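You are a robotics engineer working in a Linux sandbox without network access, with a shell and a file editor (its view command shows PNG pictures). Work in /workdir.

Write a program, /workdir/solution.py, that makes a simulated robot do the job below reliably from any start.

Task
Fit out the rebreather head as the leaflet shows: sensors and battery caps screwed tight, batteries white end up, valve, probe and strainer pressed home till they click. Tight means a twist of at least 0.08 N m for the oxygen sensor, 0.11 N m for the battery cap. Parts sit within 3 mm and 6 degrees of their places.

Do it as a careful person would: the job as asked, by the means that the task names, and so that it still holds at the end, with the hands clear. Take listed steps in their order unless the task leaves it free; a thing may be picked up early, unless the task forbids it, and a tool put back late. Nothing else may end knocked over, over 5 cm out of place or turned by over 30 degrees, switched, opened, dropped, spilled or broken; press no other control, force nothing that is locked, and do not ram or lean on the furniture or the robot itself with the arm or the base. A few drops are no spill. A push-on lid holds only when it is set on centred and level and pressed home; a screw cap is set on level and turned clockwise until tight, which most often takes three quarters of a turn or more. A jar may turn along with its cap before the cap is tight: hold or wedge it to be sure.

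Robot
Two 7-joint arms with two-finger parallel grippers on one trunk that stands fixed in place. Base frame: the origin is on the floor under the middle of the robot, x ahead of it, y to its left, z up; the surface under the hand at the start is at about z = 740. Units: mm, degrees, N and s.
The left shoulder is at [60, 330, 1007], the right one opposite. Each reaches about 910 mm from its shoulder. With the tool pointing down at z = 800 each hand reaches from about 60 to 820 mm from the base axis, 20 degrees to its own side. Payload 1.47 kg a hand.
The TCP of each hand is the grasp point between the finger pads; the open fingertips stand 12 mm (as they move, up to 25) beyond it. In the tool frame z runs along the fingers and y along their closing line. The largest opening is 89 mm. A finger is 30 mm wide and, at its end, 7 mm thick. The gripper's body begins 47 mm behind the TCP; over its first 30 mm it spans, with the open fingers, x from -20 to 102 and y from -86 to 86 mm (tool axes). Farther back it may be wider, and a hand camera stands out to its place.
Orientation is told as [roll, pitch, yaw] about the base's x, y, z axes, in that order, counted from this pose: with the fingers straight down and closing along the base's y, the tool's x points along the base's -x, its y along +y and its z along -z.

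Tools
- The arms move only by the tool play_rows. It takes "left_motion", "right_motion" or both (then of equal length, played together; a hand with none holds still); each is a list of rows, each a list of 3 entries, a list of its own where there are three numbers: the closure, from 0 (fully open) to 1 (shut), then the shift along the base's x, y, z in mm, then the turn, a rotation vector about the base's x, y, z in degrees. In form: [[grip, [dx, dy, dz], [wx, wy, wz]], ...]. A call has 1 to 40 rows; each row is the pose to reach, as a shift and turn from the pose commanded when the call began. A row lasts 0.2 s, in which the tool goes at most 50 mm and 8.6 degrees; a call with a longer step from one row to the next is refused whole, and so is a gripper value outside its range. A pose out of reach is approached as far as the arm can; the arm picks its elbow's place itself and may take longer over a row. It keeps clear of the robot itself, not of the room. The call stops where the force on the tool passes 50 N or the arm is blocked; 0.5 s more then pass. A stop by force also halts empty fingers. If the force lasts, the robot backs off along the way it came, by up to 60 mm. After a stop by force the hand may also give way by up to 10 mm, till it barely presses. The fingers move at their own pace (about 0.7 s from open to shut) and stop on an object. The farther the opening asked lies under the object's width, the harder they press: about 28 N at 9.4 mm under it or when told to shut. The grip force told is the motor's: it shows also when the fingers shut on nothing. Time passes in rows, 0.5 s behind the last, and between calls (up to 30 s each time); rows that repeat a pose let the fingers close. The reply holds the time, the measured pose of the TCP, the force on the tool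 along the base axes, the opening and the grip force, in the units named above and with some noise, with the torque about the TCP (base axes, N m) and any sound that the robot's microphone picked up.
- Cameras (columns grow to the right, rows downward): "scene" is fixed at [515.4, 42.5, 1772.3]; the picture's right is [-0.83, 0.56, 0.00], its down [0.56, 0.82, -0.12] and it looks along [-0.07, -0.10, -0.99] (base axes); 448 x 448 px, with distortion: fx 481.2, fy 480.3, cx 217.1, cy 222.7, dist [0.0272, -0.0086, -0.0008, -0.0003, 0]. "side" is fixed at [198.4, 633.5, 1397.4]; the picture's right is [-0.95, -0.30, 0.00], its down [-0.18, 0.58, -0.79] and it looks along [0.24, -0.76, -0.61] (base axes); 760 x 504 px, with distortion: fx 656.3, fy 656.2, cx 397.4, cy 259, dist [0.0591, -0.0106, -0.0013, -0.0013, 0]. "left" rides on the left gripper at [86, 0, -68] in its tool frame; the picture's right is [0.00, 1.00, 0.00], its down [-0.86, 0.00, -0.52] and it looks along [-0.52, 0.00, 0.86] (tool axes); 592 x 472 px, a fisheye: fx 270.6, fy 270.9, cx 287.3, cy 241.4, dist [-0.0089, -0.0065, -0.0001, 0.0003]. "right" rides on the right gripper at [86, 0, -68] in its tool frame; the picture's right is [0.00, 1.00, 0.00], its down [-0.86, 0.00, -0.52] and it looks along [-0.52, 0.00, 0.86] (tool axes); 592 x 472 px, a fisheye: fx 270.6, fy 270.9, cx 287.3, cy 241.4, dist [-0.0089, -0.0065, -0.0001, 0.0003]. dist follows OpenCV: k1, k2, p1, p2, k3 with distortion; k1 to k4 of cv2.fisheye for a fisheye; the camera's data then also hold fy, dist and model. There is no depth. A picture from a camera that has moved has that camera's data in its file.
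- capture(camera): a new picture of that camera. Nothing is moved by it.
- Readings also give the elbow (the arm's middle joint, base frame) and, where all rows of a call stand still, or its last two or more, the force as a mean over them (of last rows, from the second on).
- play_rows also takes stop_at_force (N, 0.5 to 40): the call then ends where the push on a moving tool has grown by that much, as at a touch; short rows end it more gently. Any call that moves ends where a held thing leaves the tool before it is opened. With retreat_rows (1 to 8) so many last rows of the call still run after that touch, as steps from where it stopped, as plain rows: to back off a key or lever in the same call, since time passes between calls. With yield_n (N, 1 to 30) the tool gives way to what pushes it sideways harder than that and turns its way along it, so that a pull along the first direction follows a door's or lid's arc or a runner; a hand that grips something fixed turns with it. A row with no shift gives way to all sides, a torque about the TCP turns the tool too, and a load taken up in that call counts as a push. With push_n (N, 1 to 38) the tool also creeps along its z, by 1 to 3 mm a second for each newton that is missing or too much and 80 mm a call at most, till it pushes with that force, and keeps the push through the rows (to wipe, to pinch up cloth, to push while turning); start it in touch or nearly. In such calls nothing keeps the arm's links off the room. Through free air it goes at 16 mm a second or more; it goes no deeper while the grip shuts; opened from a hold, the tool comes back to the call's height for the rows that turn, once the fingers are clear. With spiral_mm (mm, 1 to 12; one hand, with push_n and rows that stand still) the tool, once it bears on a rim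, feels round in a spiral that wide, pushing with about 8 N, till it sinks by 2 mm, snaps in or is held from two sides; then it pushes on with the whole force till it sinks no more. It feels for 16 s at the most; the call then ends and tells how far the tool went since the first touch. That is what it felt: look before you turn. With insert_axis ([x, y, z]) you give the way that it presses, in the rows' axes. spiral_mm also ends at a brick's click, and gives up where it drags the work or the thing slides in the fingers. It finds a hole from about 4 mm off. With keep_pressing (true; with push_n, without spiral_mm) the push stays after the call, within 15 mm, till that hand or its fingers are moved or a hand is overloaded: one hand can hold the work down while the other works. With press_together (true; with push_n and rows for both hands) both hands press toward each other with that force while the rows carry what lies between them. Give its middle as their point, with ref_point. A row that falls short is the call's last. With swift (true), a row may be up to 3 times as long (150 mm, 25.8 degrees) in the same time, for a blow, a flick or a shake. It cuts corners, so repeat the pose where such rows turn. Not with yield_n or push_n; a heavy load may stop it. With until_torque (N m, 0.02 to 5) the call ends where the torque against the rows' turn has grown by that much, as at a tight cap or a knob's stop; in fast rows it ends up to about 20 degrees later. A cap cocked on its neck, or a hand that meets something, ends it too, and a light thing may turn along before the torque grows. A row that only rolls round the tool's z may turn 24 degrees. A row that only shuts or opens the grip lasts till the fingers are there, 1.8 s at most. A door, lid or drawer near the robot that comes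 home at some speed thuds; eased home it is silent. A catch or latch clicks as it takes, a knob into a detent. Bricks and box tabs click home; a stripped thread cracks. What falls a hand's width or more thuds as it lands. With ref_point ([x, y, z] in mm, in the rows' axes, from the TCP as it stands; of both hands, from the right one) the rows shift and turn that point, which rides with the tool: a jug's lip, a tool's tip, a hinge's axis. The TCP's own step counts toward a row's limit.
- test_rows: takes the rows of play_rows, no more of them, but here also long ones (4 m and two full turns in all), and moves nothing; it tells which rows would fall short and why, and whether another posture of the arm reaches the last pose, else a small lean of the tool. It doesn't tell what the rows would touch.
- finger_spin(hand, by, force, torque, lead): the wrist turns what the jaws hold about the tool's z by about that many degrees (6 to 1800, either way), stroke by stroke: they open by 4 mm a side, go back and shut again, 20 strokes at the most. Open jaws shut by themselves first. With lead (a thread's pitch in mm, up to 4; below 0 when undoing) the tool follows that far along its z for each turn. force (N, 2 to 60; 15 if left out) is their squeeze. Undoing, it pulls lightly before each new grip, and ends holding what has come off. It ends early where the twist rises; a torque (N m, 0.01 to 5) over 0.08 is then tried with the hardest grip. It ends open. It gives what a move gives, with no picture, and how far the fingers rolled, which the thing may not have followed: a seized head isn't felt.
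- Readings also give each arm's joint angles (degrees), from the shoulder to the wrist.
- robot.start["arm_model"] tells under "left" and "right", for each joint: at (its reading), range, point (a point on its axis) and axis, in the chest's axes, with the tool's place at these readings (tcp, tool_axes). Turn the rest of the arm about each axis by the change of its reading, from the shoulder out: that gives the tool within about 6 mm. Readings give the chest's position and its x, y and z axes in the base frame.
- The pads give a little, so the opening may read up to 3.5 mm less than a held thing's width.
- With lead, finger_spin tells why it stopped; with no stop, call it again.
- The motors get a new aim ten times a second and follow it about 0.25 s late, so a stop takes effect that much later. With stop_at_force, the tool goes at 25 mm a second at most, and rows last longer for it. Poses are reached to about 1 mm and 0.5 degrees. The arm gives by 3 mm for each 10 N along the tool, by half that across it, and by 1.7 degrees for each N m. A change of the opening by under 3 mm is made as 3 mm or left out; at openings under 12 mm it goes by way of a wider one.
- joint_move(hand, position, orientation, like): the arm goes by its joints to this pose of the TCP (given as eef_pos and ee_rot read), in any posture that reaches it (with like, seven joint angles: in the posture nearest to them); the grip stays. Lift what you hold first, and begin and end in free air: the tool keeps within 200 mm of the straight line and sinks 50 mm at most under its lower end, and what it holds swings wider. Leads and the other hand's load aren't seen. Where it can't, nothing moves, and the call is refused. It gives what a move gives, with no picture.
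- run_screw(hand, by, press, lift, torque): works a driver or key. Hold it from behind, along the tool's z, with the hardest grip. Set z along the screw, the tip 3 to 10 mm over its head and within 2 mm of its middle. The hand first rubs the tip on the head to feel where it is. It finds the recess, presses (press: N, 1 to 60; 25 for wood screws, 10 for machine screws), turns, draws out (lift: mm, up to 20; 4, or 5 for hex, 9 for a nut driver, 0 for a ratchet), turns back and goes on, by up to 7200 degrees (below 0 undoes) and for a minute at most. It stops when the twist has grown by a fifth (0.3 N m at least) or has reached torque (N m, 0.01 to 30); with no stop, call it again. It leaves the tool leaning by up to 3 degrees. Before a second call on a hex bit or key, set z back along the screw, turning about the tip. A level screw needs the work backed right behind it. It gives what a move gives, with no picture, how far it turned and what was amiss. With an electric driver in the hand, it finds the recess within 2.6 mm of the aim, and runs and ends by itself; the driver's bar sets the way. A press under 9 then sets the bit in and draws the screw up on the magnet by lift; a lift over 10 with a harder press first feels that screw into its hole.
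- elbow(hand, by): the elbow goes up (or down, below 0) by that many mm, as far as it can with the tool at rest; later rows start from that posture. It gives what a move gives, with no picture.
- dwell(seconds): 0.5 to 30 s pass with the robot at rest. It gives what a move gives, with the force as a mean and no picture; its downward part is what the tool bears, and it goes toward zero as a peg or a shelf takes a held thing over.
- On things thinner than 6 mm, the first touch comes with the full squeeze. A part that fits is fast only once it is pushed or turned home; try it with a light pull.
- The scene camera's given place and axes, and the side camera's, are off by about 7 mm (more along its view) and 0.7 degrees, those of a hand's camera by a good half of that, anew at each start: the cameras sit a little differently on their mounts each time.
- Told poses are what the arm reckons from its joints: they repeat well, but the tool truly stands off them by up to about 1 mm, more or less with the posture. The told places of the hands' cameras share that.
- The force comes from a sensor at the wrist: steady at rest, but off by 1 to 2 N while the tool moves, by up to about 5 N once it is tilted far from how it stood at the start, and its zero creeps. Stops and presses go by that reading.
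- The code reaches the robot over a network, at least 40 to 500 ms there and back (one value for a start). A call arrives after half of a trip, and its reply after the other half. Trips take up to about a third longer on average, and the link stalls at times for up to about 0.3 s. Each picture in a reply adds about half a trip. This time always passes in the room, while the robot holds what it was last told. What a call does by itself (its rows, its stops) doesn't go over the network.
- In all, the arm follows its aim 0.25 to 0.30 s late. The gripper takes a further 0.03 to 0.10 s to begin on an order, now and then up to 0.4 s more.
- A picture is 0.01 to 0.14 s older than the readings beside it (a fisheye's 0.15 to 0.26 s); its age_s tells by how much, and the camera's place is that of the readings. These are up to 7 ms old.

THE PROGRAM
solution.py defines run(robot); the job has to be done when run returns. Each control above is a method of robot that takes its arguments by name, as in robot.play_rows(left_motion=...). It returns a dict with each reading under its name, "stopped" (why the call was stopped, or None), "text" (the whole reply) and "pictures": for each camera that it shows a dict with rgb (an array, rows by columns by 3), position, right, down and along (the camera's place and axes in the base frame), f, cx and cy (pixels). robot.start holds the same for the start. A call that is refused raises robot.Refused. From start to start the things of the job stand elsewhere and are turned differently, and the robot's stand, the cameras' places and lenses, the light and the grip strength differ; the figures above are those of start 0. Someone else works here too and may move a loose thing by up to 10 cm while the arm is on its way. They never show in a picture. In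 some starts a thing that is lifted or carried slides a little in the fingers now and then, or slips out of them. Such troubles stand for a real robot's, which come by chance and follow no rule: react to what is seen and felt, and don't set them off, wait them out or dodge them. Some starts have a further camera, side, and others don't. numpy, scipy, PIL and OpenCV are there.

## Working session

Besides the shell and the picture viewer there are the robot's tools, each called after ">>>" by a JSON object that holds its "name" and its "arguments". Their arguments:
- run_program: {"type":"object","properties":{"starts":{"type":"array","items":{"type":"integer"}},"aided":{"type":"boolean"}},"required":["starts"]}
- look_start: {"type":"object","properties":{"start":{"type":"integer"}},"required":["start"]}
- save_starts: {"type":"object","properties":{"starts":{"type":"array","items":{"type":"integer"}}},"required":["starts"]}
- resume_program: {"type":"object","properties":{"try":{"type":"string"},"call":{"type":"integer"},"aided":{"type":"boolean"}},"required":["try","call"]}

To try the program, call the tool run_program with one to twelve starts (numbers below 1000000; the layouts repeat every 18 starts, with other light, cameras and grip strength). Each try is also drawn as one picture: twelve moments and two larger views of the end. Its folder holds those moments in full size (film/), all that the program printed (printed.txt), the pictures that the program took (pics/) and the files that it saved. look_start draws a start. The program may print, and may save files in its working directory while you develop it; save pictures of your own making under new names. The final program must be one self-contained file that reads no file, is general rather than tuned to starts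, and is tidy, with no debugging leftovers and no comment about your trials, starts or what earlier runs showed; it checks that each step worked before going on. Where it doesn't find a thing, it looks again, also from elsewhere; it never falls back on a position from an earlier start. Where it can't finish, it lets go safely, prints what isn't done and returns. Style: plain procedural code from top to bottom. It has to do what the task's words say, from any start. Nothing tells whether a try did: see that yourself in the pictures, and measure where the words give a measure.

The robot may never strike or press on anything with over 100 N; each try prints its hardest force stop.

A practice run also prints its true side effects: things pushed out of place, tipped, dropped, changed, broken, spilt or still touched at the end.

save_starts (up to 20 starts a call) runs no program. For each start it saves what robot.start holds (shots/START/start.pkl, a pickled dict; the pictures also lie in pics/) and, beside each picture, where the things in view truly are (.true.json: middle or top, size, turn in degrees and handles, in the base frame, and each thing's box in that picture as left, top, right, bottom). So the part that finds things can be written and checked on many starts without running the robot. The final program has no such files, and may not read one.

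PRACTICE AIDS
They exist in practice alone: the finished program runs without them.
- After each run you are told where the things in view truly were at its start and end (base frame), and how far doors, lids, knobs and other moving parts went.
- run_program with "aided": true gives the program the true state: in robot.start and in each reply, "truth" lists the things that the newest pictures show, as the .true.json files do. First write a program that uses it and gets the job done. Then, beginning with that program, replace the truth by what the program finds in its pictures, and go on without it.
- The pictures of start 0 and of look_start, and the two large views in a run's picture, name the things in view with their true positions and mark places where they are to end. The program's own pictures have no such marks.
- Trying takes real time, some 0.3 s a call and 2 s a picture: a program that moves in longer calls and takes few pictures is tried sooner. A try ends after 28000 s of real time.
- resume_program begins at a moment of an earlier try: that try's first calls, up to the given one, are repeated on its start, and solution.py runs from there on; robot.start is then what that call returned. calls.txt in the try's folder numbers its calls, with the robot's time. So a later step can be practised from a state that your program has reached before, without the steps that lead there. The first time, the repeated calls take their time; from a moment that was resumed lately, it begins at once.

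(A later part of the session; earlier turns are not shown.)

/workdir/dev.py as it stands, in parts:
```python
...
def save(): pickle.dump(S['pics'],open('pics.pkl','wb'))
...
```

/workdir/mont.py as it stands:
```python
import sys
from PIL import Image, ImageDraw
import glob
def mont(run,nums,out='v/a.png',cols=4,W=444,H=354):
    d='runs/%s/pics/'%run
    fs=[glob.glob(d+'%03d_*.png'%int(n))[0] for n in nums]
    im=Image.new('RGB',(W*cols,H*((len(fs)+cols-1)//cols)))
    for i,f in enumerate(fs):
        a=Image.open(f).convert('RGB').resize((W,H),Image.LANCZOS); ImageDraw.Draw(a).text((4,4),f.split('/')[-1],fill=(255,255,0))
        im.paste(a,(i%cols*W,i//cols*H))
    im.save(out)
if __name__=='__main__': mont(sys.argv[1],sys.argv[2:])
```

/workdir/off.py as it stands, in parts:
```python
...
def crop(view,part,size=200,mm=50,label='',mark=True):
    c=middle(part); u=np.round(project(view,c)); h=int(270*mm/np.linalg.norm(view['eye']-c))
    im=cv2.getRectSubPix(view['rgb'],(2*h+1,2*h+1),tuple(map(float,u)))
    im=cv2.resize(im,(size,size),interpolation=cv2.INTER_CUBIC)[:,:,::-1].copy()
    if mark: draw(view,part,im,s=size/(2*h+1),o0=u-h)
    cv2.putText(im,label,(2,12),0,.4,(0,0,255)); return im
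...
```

View /workdir/runs/045_start900003/film.png

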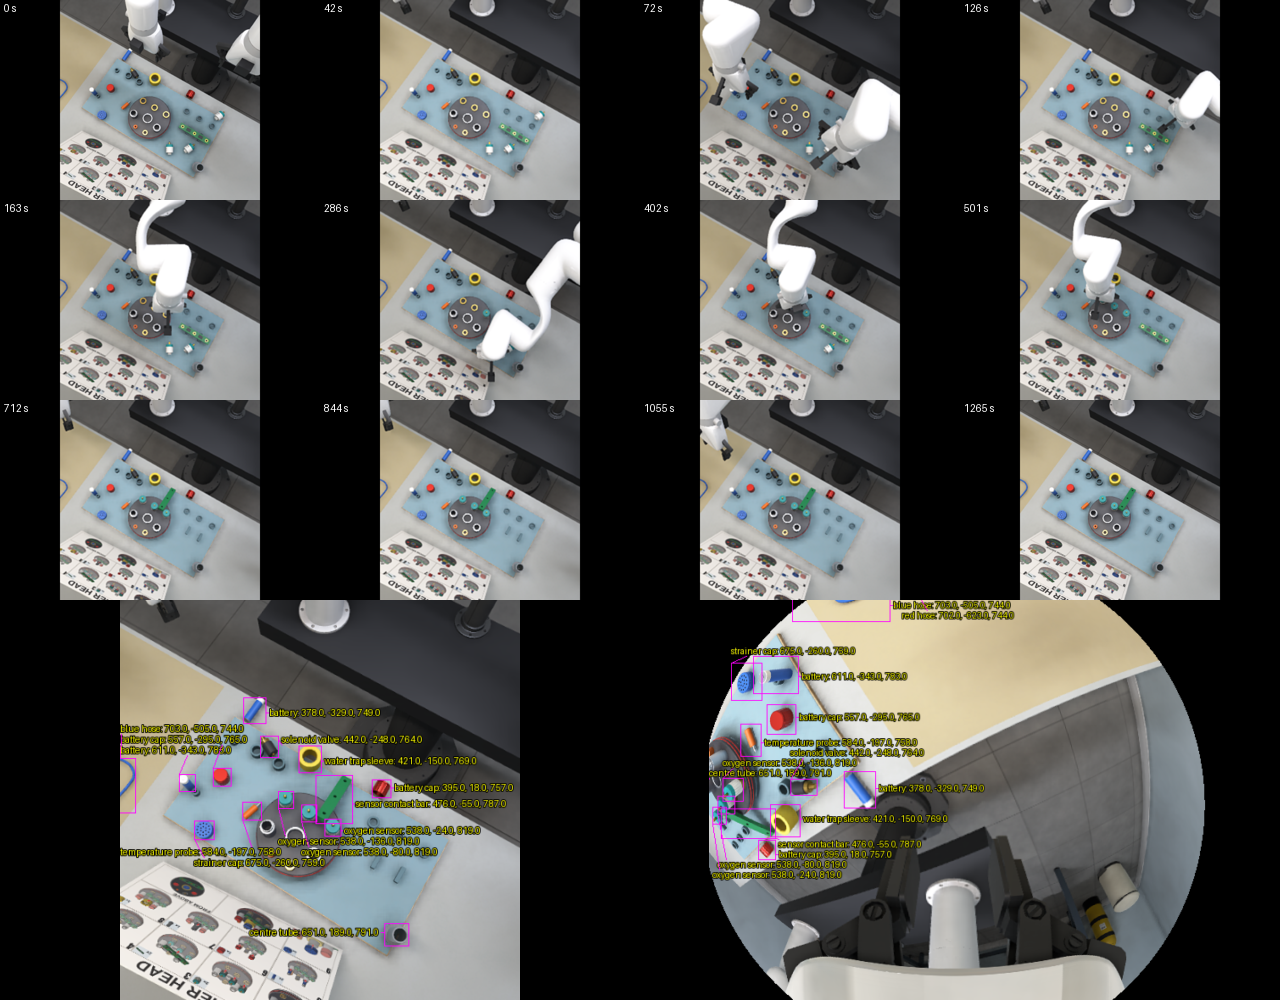

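View /workdir/v/bat.png

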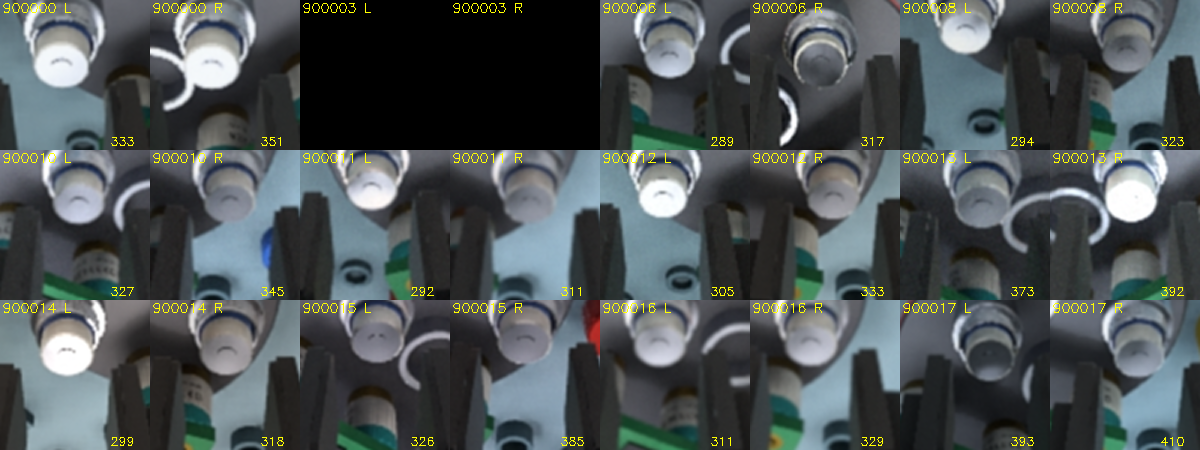

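```bash
cd /workdir && python mont.py 045_start900003 176 179 188 189 191 192 268 271 286 288 353 355; cat src/h_plan.py | head -230
```

```text
# Choosing holds and poses. A hold is a part's pose in the tool frame, with its width and a cost.


def axial_hold(kind, pitch, level, over, cost):
    """The part lies between the pads, its top pitched from the palm toward the camera.

    The point of its axis that is at a level over its foot lies so far behind the fingertips.
    """
    axes, span = turn(-pitch * LEFT) @ TOOL_DOWN, GRIPS[kind][2]
    position = (fingertip(span) - over) * UP - level * axes[:, 2]
    return dict(kind=kind, position=position, axes=axes, width=span, cost=cost)


def top_holds(kind, pitches=(0, 10, -10, 20, -20, 30, -30)):
    _, top, _, depth = GRIPS[kind]
    holds = [axial_hold(kind, pitch, top - depth, 0, abs(pitch) / 10) for pitch in pitches]
    if kind == "bar":
        holds = [dict(hold, axes=hold["axes"] @ turn(spin * UP)) for hold in holds for spin in (90, -90)]
    return holds


def shuts_freely(hold):
    """Whether the fingers keep off the sections of a held part that are wider than the one they are to shut on."""
    points = shell(hold)
    proud = points[abs(points[:, 1]) > hold["width"] / 2 + 1.2]
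    return clearance(proud, [(np.zeros(3), np.eye(3))], hold["width"]) > 2


def side_holds(kind, levels, pitches):
    """Holds across a part in which its axis runs far enough behind the fingertips not to be squeezed out."""
    low, top, span, _ = GRIPS[kind]
    holds, deepest = [], min(span / 2 - 2.5, 10)
    for level, pitch, over in itertools.product(levels, pitches, marks(0, deepest, 2.5)):
        between_pads = np.clip([level - 10, level + 10], low + 2, top - 2) - level
        bite = over + max(between_pads * np.cos(np.radians(pitch)))
        if bite > 4:
            cost = abs(level - (low + top) / 2) / 10 + abs(pitch - 90) / 40
            cost = cost + max(7 - bite, 0) / 2 + (deepest - over) / 20
            holds += [axial_hold(kind, sign * pitch, level, over, cost + 0.3 * (sign > 0)) for sign in (-1, 1)]
    return list(filter(shuts_freely, holds))


def end_holds(kind):
    """Holds from end to end; those by a corner of the pads are a last resort."""
    holds, span = [], height(kind)
    for sign, over, aside in itertools.product((-1, 1), (1.5, 3, 5, 7), (-10, -6, 0, 6, 10)):
        position = np.array([aside, -sign * span / 2, fingertip(span) - over])
        cost = 4 + (abs(aside) - over) / 5 + 6 * (over < 3 or abs(aside) > 6)
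        holds.append(dict(kind=kind, position=position, axes=frame(sign * LEFT, -UP), width=span, cost=cost))
    return holds


def carrying_holds(kind):
    """Any hold that will do to take a part to another spot, also a shallow one or one by its stub."""
    holds, levels = top_holds(kind), np.linspace(*GRIPS[kind][:2], 5)
    if kind == "bar":
        return holds
    holds += side_holds(kind, levels, (50, 60, 70, 80, 90, 105, 120))
    holds += [axial_hold(kind, pitch, level, 2, 10) for pitch in (-90, 90) for level in levels]
    for pitch, over in itertools.product((-90, 90), (4, 6)) if kind in STUBS else ():
        holds.append(dict(axial_hold(kind, pitch, STUBS[kind][0], over, 5 - over / 5), width=STUBS[kind][1]))
    return holds + (end_holds(kind) if height(kind) < 70 else [])


def tool_pose(part, hold, spin=0.0):
    """Where the tool is when it has a part in a hold, for one or many spins about the part's axis."""
    axes = part["axes"] if part["kind"] == "bar" else frame(part["axes"][:, 2], UP + 0.001 * AHEAD)
    axes = axes @ turn(np.multiply.outer(spin, UP)) @ hold["axes"].T
    return part["position"] - axes @ hold["position"], axes


def backed_off(pose, distance):
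    return pose[0] - distance * pose[1][..., 2], pose[1]


def taking_pose(given, taken, spin):
    """The pose, in the giver's tool frame, in which the other hand takes a part over; None if there is no room."""
    pose = tool_pose(dict(given, kind="bar", axes=frame(given["axes"][:, 2], LEFT)), taken, spin)
    giver, openings = hand_shell(given["width"]), taken["width"] + np.array([0, TAKING_GAP])
    return pose if all(clearance(giver, [pose, backed_off(pose, 25)], opening) > 1.8 for opening in openings) else None


def deepest_taking(given, taken, spin):
    """The hold by the top that is as deep as the giver's fingers allow, and the pose for it."""
    for short in marks(0, 6, 1):
        hold = dict(taken, position=taken["position"] - short * taken["axes"][:, 2], cost=short / 2)
        pose = taking_pose(given, hold, spin)
        if pose:
            return hold, pose
    return None, None


def giving_holds(kind, taken):
    """The side holds that leave room for the other hand at the part's top."""
    low, top, _, depth = GRIPS[kind]
    levels = [level for level in top - depth - np.array([0, 9, 15, 18, 21, 24, 30]) if level > low - 7]
    holds = side_holds(kind, levels, (80, 90, 100, 112, 125, 140))
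    return [hold for hold in holds if taking_pose(hold, taken, 0) or taking_pose(hold, taken, 180)]


def arm_cost(hand, positions, axes):
    """How awkward poses are for an arm; inf where it can't reach them."""
    stretch, twist, bend = arm_strain(hand, positions, axes)
    lean = angle(axes[..., 2], -UP)
    cost = np.maximum(stretch - 615, 0) / 12 + np.maximum(240 - stretch, 0) / 20 + np.maximum(abs(twist) - 110, 0) / 30
    cost = cost + abs(twist) / 400 + (lean / 30) ** 2 + np.maximum(45 - bend, 0) / 10
    resting_arm = np.linspace(world["shoulder"][other(hand)], rest_pose(other(hand))[0], 8)
    apart = length(((positions - FLANGE * axes[..., 2])[..., None, :] - resting_arm)[..., :2]).min(axis=-1)
    failures = 0
    for failed_hand, position, failed_axes in world["failed"]:
        same = (length(positions - position) < 25) & (length(axes - failed_axes).max(axis=-1) < 0.35)
        failures = failures + same * (failed_hand == hand)
    cost = cost + np.maximum(240 - apart, 0) / 15 + 3 * failures
    beyond = (stretch > 649) | (abs(twist) > 165) | (bend < 25) | (lean > 75) | (apart < 190) | (failures > 1)
    return np.where(beyond, np.inf, cost)


def cheapest(hand, part, holds, points, gaps, rise=None):
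    """The cheapest way to have a part in one of some holds, with room for the hand among points.

    The hand comes along its own axis or, with a rise, from so much higher. Returns the cost, the
    hold, the tool's pose and the gap by which the fingers are open.
    """
    best = (np.inf, None, None, None)
    if not holds:
        return best
    spins = np.zeros(1) if part["kind"] == "bar" else np.arange(0, 360, 10)
    positions, axes = (np.concatenate(column) for column in zip(*[tool_pose(part, hold, spins) for hold in holds]))
    holds = [hold for hold in holds for _ in spins]
    starts = positions + rise * UP if rise else backed_off((positions, axes), APPROACH)[0]
    costs = np.maximum(arm_cost(hand, positions, axes), arm_cost(hand, starts, axes)) + [hold["cost"] for hold in holds]
    corners = np.array([(15, hold["width"] / 2 + 10, fingertip(hold["width"])) for hold in holds])
    tips = placed(corners[:, None] * grid((-1, 1), (-1, 1), [1]), positions, axes)
    costs[(tips[..., 2] - ground(tips)).min(axis=1) < 1] = np.inf
    for i in np.argsort(costs)[:900]:
        if costs[i] >= best[0]:
            break
        poses = [(positions[i] + share * (starts[i] - positions[i]), axes[i]) for share in (0, 0.4, 0.8)]
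        shut = clearance(points, poses[:1], holds[i]["width"]) + 1
        for gap in gaps if shut > 1.5 else ():
            room = min(shut, clearance(points, poses, holds[i]["width"] + gap))
            cost = costs[i] + max(4.5 - room, 0) * 1.5 + (gaps[0] - gap) / 4
            if room > 1.5 and cost < best[0]:
                best = (cost, holds[i], poses[0], gap)
            if room > 4.5:
                break
    return best


def best_grasp(hand, part, holds):
    return cheapest(hand, part, holds, obstacles(middle(part), part), (16, 12, 8))


def best_placing(hand, place, hold):
    rim, seat = PLACES[place][2:4]
    part = at_place(place, seat + 4)
    return cheapest(hand, part, [hold], obstacles(middle(part)), (RELEASE_GAP,), rim - seat + 4)


def ways_to(place):
    """The ways to bring a part to a place: a cost, the first hand, its holds, and the hold that is handed over to."""
    kind, ways = PLACES[place][0], []
    for hand in HANDS:
        holds = [dict(hold, cost=best_placing(hand, place, hold)[0]) for hold in top_holds(kind)]
        holds = sorted([hold for hold in holds if hold["cost"] < np.inf], key=lambda hold: hold["cost"])
        ways.append((0, hand, holds, None))
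        for taken in holds[:3] if kind != "bar" else ():
            ways.append((taken["cost"] + 3, other(hand), giving_holds(kind, taken), taken))
    return ways


def plan(parts, ways):
    """The cheapest of some ways for one of some parts: its whole cost, the part, and the rest of the way."""
    best = (np.inf,)
    for (cost, hand, holds, taken), part in itertools.product(sorted(ways, key=lambda way: way[0]), parts):
        cost += best_grasp(hand, part, holds)[0] if cost < best[0] else 0
        if cost < best[0]:
            best = (cost, part, hand, holds, taken)
    return best


def meeting(giver, taken):
    """Poses of the giver and the taker in which they lean toward each other over the board, and the taker's spin."""
    given, options = world["held"][giver], []
    top = given["position"] + given["axes"][:, 2] * height(given["kind"])
    for spin in (0, 180):
        hold, pose = deepest_taking(given, taken, spin)
        stances = itertools.product(marks(-180, 180, 45), (-30, -15, 0, 15, 30), (-15, 0, 15))
        for y, yaw, lean in stances if hold else ():
            pair = frame(UP + pose[1][:, 2], UP - pose[1][:, 2])
            axes = turn(yaw * UP) @ turn(lean * AHEAD) @ frame(-UP, -SIDE[giver] * LEFT) @ pair.T
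            origin = standing([-30, y, flight_level() + 55 - TABLE_Z], world["board"]) - axes @ top
            giving, taking = (origin, axes), (origin + axes @ pose[0], axes @ pose[1])
            cost = arm_cost(giver, *giving) + arm_cost(other(giver), *taking) + hold["cost"]
            options.append((cost + abs(yaw) / 60 + 0.5 * (abs(y) < 130), giving, taking, spin))
    cost, *way = min(options, key=lambda option: option[0], default=(np.inf,))
    if cost == np.inf:
        raise Setback("the hands cannot meet")
    return way


def free_spots(hand):
    """Spots on the board, each with a cost for its lack of room and its distance; tall things need a wider berth."""
    spots = grid(marks(-110, 70, 20), marks(-250, 250, 20), [BOARD_HEIGHT])
    inside, spots = (BOARD_HALF - abs(spots[:, :2])).min(axis=1), standing(spots, world["board"])
    things = obstacles(world["board"][:3], radius=400)
    things = np.vstack([things[things[:, 2] > TABLE_Z + BOARD_HEIGHT + 2][::5], tool(hand)[0]])
    room = np.array([(length((things - spot)[:, :2]) - 0.4 * (things[:, 2] - spot[2])).min() for spot in spots])
    carry, reach = (length((spots - start)[:, :2]) for start in (tool(hand)[0], world["shoulder"][hand]))
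    costs = np.maximum(55 - room, 0) / 5 + np.maximum(55 - inside, 0) / 10 + carry / 200
    costs += np.maximum(reach - 620, 0) / 30
    found = []
    for i in np.argsort(costs):
        if len(found) < 12 and all(length(spots[i] - spot) > 35 for _, spot in found):
            found.append((costs[i], spots[i]))
    return found


def settings_down(hand, spot):
    """The ways in which a hand can set its load down at a spot: a cost, the part as it is left, and the hand's pose."""
    hold, points = world["held"][hand], obstacles(spot)
    kind, by_top = hold["kind"], hold["axes"][2, 2] < -0.8
    for degrees in (0,) if by_top else (0, 45, -45, 90, -90, 135, -135, 180):
        axes = turn(world["head"][3] * UP) if by_top else frame(heading(degrees), UP)
        part = dict(kind=kind, position=spot - axes[:, 2] * height(kind) / 2, axes=axes)
        part["position"][2] += spot[2] + 5 - shell(part)[:, 2].min()
        if distance_to(solids([part], head=False), points[points[:, 2] > spot[2] + 2]).min() > 4:
            cost, _, pose, _ = cheapest(hand, part, [dict(hold, cost=0)], points, (RELEASE_GAP,), 30)
            if cost < np.inf:
                yield cost + abs(degrees) / 180, dict(part, position=part["position"] - 5 * UP), pose
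```

View /workdir/v/a.png

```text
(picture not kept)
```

```bash
cd /workdir && grep -n '"bar"\|BAR_' src/*.py | cut -c1-190; cat src/i_looking.py
```

```text
src/b_data.py:30:    "contact bar": ("bar", "middle sensor", 105, 93, 93),
src/b_data.py:56:BAR_HALF = np.array([12.0, 70.0, 5.0])
src/b_data.py:63:    "green": {"bar": 5},
src/b_data.py:76:    "bar": (0, 10, 24, 8),
src/c_shapes.py:5:    return 2 * BAR_HALF[2] if kind == "bar" else STACKS[kind][-1][1]
src/c_shapes.py:61:    if kind != "bar":
src/c_shapes.py:66:            spans = [[sign * h] if j == i else spread(-h, h, step) for j, h in enumerate(BAR_HALF)]
src/c_shapes.py:67:            rows += [(p + BAR_HALF[2] * UP, sign * np.eye(3)[i], step**2, "green") for p in grid(*spans)]
src/c_shapes.py:85:    if part["kind"] == "bar":
src/c_shapes.py:86:        points = box_shell(-BAR_HALF, BAR_HALF, 4) + BAR_HALF[2] * UP
src/c_shapes.py:96:        if part["kind"] == "bar":
src/c_shapes.py:180:    rows, centre, axes = [], BAR_HALF[2] * UP, np.eye(3)
src/c_shapes.py:183:        if sum(normal @ (eye - centre) > abs(normal) @ BAR_HALF for normal in (a, b)) == 1:
src/c_shapes.py:184:            line = centre + (a + b) * BAR_HALF + spread(-BAR_HALF[i], BAR_HALF[i], 3)[:, None] * axes[i]
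src/c_shapes.py:194:    points, tangents, outward, *colours = bar_outline(eye) if kind == "bar" else stack_outline(kind, eye)
src/g_parts.py:69:    afloat = np.clip(abs(gap_under(part)) / 5 - 0.8, 0, 1) * (part["kind"] != "bar")
src/g_parts.py:143:    if kind == "bar":
src/g_parts.py:151:        axes = turn(lean * noise[0] * ([0, 0, 1] if kind == "bar" else 1)) @ np.repeat(axes, tries, axis=0)
src/g_parts.py:154:        keys[:, 2] -= (points[..., 2] - ground(points)).min(axis=1) - 11 * (kind == "bar")
src/g_parts.py:161:            if len(best) < keep and all(angle(axes[i, :, 2], axes[j, :, 2]) > 30 or kind == "bar" for j in best):
src/h_plan.py:17:    if kind == "bar":
src/h_plan.py:56:    if kind == "bar":
src/h_plan.py:67:    axes = part["axes"] if part["kind"] == "bar" else frame(part["axes"][:, 2], UP + 0.001 * AHEAD)
src/h_plan.py:78:    pose = tool_pose(dict(given, kind="bar", axes=frame(given["axes"][:, 2], LEFT)), taken, spin)
src/h_plan.py:127:    spins = np.zeros(1) if part["kind"] == "bar" else np.arange(0, 360, 10)
src/h_plan.py:167:        for taken in holds[:3] if kind != "bar" else ():
src/j_tasks.py:133:    if hold["kind"] == "bar":
# Looking about


def eye_pose(hand, eye):
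    """A pose in which a hand's camera looks down from a point."""
    axes = outward_pose(hand, eye - 85 * UP, lean=12)[1]
    return eased(hand, eye - axes @ world["mount"][hand][0], axes)


def look_from(eyes):
    """Views from pairs of points, the first for the left hand and the second for the right."""
    views = []
    for pair in eyes:
        travel({hand: eye_pose(hand, eye) for hand, eye in zip(HANDS, pair)})
        views += [look(hand) for hand in HANDS]
    return views


def about_head(spots, level):
    return [[world["head"][:3] + [x, y * SIDE[hand], level] for hand in HANDS] for x, y in spots]


def locate_head():
    """Finds the head from above the middle of the table, and if need be from elsewhere."""
    hand = HANDS[0]
    for x, y in ((660, 180), (720, 160), (570, 180)):
        views = look_from([[np.array([x, y * SIDE[h], 1080.0]) for h in HANDS]])
        find_disc(views)
        make_way(hand)
        travel({hand: eye_pose(hand, world["head"][:3] + [20, 20, 260])})
        if find_sockets(look(hand)) > 0.58:
            return views
    raise Setback("the head is not to be seen")


def calibrate_hand(hand):
    """Looks at the head from four sides and fits the camera's mounting."""
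    make_way(hand)
    set_opening(hand, 50, wait=False)
    for level, first in ((180, -135), (200, -150), (170, -120)):
        centre, views = world["head"][:3] + level * UP, []
        for twist in first + np.arange(0, 360, 90):
            travel({hand: eased(hand, centre, turn(twist * UP) @ frame(-UP, radial(hand, centre)))})
            views.append(look(hand))
        if calibrate(hand, views) > 0.4:
            set_opening(hand, FULL_OPENING, wait=False)
            return views
    raise Setback(f"the {hand} camera could not be calibrated on the head")


def get_bearings():
    """Finds the head, calibrates both cameras, and finds the board, the leaflet and the parts."""
    world["calibration"] = {hand: np.zeros(6) for hand in HANDS}
    views = locate_head()
    world["board"] = world["head"] - np.append(HEAD_ON_BOARD, 0)
    for hand in HANDS:
        views += calibrate_hand(hand)
    travel({HANDS[-1]: rest_pose(HANDS[-1])})
    views = [posed(view) for view in views] + look_from(about_head(SURVEY, 320))
    for _ in range(2):
        for hand in HANDS:
            set_gain(hand, [view for view in views if view["hand"] == hand])
        for view in views:
            view["maps"].clear()
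        find_board(views[-6:])
    find_leaflet(views[-6:])
    find_loose_parts(views)


def survey(place):
    """Looks the table over anew: where the head is, whether a place is filled, and where the parts lie."""
    for hand in HANDS:
        set_opening(hand, FULL_OPENING, wait=False)
        travel({hand: rest_pose(hand)})
    views = look_from(about_head(SURVEY, 320))
    world["fitted"].pop(place, None)
    try:
        track_head(views[0])
    except Setback:
        locate_head()
        track_head(look(HANDS[0]))
        views = look_from(about_head(SURVEY, 320))
    if seen_in_place(place, views):
        world["fitted"][place] = PLACES[place][3]
    world["loose"] = []
    find_loose_parts(views)
    for spots, level, breadth in FURTHER_SURVEYS:
        if place not in world["fitted"] and not any(part["kind"] == PLACES[place][0] for part in world["loose"]):
            views += look_from(about_head(spots, level))
            find_loose_parts(views, breadth)


def seen_in_place(place, views):
    """Whether views show a part in its socket: its outline and colours are there, and not up on the rim."""
    others = solids([at_place(*item) for item in world["fitted"].items() if item[0] != place])
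    leeway = (0.5, 0.5, 0.2, 0.5, 0.5, 0.5)
    on_rim, *inside = (fit(at_place(place, level), views, others, (3, 2, 2), leeway) for level in PLACES[place][2:])
    part = max(inside, key=lambda part: part["edges"])
    points, normals, areas, colours = skin(part["kind"], 4.0)
    areas = areas * (points[:, 2] > 0.6 * height(part["kind"])) * (colours != "dark")
    points, normals = placed(points + 0.6 * normals, part["position"], part["axes"]), normals @ part["axes"].T
    bodies = others + solids([part], head=False)
    matched, shown = 0, 1
    for view in views:
        weights = np.maximum(dot(normals, unit(view["eye"] - points))[:, 0], 0) * areas * visible(view, points, bodies)
        matched, shown = matched + weights @ colour_match(view, colours, project(view, points)), shown + weights.sum()
    lead = part["edges"] - on_rim["edges"]
    return lead > 0 and lead + part["edges"] + 0.5 * matched / shown > 0.8


def openness(part, views, sign):
    """How open the top (1) or the foot (-1) of a cap or of the strainer looks; 0 if it is not seen.

    At a cap's open end the rim stands out from the bore; the strainer's lacks the ring of holes.
    """
    normal = sign * part["axes"][:, 2]
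    centre, spokes = middle(part) + normal * height(part["kind"]) / 2, heading(spread(0, 360, 5)) @ part["axes"].T
    values = []
    for view in views:
        shown = visible(view, centre + 14 * spokes)
        if angle(view["eye"] - centre, normal) < 76 and shown.mean() > 0.5:
            rim, holes, bore = (colour_at(view, "light", project(view, centre + r * spokes)) for r in (14, 13, 10))
            if part["kind"] == "cap":
                values.append(np.median(abs(rim - bore)[shown]) - 0.27)
            else:
                values.append(0.15 - np.mean(abs(holes - (np.roll(holes, 3) + np.roll(holes, -3)) / 2)[shown]))
    return np.mean(values) if values else 0


def wrong_way_round(part, views):
    return part["kind"] in ("cap", "strainer") and openness(part, views, 1) > openness(part, views, -1)


def bodies_beside(part):
    return solids([p for p in world["loose"] if p is not part] + fitted_parts())


def clear_views(views, part):
    points = placed(skin(part["kind"])[0], part["position"], part["axes"])
    return [view for view in views if visible(view, points, bodies_beside(part)).mean() > 0.75]


def look_around(hand, part, pose):
    """Views of a part from the way to a grasp and from other sides, until enough of them show it."""
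    stance, views = backed_off(pose, APPROACH), []
    needed = 3 if part["kind"] in ("cap", "strainer") and abs(part["axes"][2, 2]) < 0.7 else 2
    for roll in (90, 0, 180, -90):
        axes = turn(-np.sign(arm_strain(hand, *pose)[1]) * roll * UP) @ frame(-UP, stance[1][:, 0])
        goal = hover(hand, *eased(hand, middle(part) + 60 * UP, axes)) if roll else stance
        if len(clear_views(views, part)) < needed and arm_cost(hand, *goal) < np.inf:
            travel({hand: goal})
            views.append(look(hand))
    return views


def inspect(hand, part, pose):
    """Looks at a part from close by and corrects its pose and those of its neighbours."""
    kind, views = part["kind"], look_around(hand, part, pose)
    for near in [p for p in world["loose"] if p is not part and length(middle(p) - middle(part)) < 90]:
        if len(clear_views(views, near)) > 1:
            seen = refine(near, clear_views(views, near), bodies_beside(near))
            near.update(seen if merit(seen) > 1.45 else {})
    views, bodies = clear_views(views, part) or views, bodies_beside(part)
    seen = refine(part, views, bodies)
    rival = best_fit(rough_poses(views, kind, middle(part), height(kind) / 2), views, bodies)
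    if rival is not None and likelihood(rival) > likelihood(seen) + 0.15:
        seen = refine(rival, views, bodies)
    if not plausible(seen):
        raise Setback(f"the {kind} is not where it was")
    part.update(end_for_end(seen) if wrong_way_round(seen, views) else seen)


def follow_side_hold(hand, views):
    """Sees from both hands whether a part has slid in a side hold, and corrects the hold if so."""
    position, axes = tool(hand)
    part, pads, fits = in_base(world["held"][hand], position, axes), position + 17 * axes[:, 2], []
    steady = fit(part, views, (), (5, 3, 2, 2), (0.2, 0.3, 0.2, 0.3, 0.3, 0.3), axes)
    for shift, pitch in itertools.product((0, 8), (0, -14, 14)):
        guess = in_base(in_frame(part, pads, axes), pads + shift * axes[:, 2], axes @ turn(pitch * LEFT))
        fits.append(fit(guess, views, (), (14, 9, 5, 3, 2, 2), (8, 0.5, 8, 1, 15, 1), axes))
    slid = max(fits, key=merit)
    far = length(middle(slid) - middle(part)) > 3 or angle(slid["axes"][:, 2], part["axes"][:, 2]) > 5
    if far and slid["edges"] > steady["edges"] + 0.08:
        world["held"][hand] = in_frame(slid, position, axes)


def follow_top_hold(view):
    """Corrects the hold on an upright part: a view shows how it has slid along its axis and tipped in the pads."""
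    hand, (position, axes) = view["hand"], view["tool"]
    part = in_base(world["held"][hand], position, axes)
    leeway = (0.01, 0.3, 8, 0.3, 3 if height(part["kind"]) > 40 else 0.3, 0.1)
    basis, pads = frame(-part["axes"][:, 2], axes[:, 0]), position + 17 * axes[:, 2]
    near, far = (fit(part, [view], (), reaches, leeway, basis, pads) for reaches in ((5, 3, 2, 2), (16, 9, 5, 3, 2, 2)))
    seen = far if far["edges"] > near["edges"] + 0.05 else near
    if seen["edges"] < 0.3:
        raise Setback(f"the {part['kind']} is not seen in the {hand} hand")
    world["held"][hand] = in_frame(seen, position, axes)
    if wrong_way_round(seen, [view]):
        raise Setback(f"the {part['kind']} is upside down in the {hand} hand")
```

```bash
cd /workdir && cat > chk_end.py <<'EOF'
import sys,glob
from PIL import Image, ImageDraw
runs=[d for r in sys.argv[1:] for d in sorted(glob.glob('runs/%s*'%r))]
W,H,cols=296,236,6
im=Image.new('RGB',(W*cols,H*((len(runs)+cols-1)//cols)))
for i,d in enumerate(runs):
    f=sorted(glob.glob(d+'/pics/*.png'))[-1]
    a=Image.open(f).convert('RGB').crop((110,110,480,405)).resize((W,H),Image.LANCZOS); ImageDraw.Draw(a).text((4,4),d.split('start')[-1],fill=(255,0,0))
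    im.paste(a,(i%cols*W,i//cols*H))
im.save('v/end.png')
EOF
python chk_end.py 045 040_start810005 040_start810001 040_start810002; ls runs/045_start900014/film
```

```text
00_0s.png
01_43s.png
02_72s.png
03_134s.png
04_168s.png
05_290s.png
06_407s.png
07_504s.png
08_703s.png
09_886s.png
10_1108s.png
11_1384s.png
```

View /workdir/v/end.png

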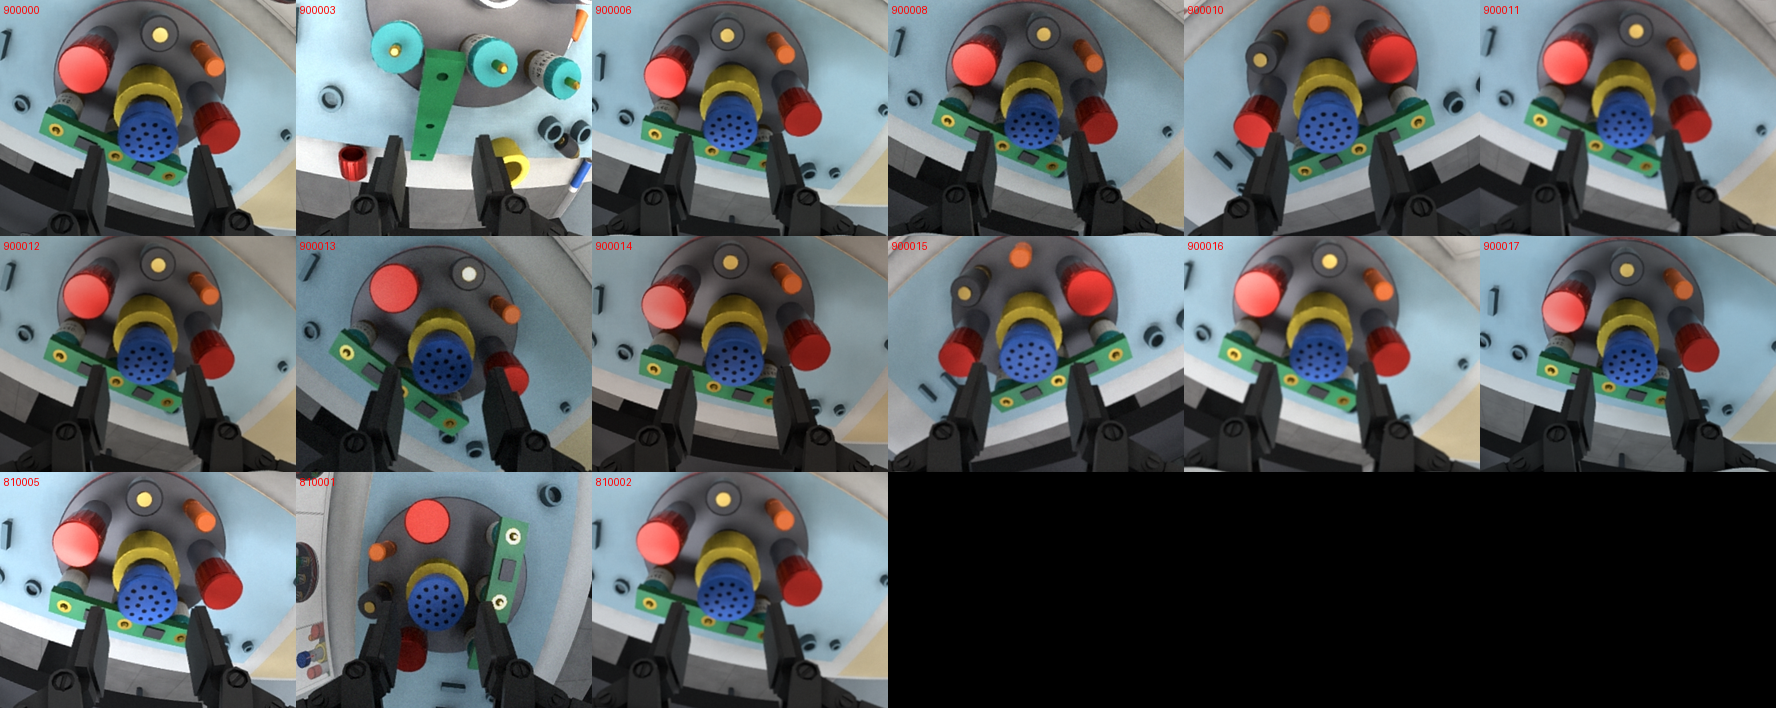

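```bash
cd /workdir && cmp solution.py runs/045_start900016/solution.py && echo "identical to the tested file"; grep -nE "truth|pickle|\bopen\(|imread|np\.load|debug|TODO" solution.py; grep -n "print(" solution.py; grep -n "^import\|^from" solution.py
```

```text
identical to the tested file
2077:            print(*arguments, f"({setback})")
2106:    print("Not done: " + ", ".join(to_do) if to_do else "The head is fitted out.")
8:import functools
9:import itertools
11:import cv2
12:import numpy as np
13:from scipy.spatial.transform import Rotation
```

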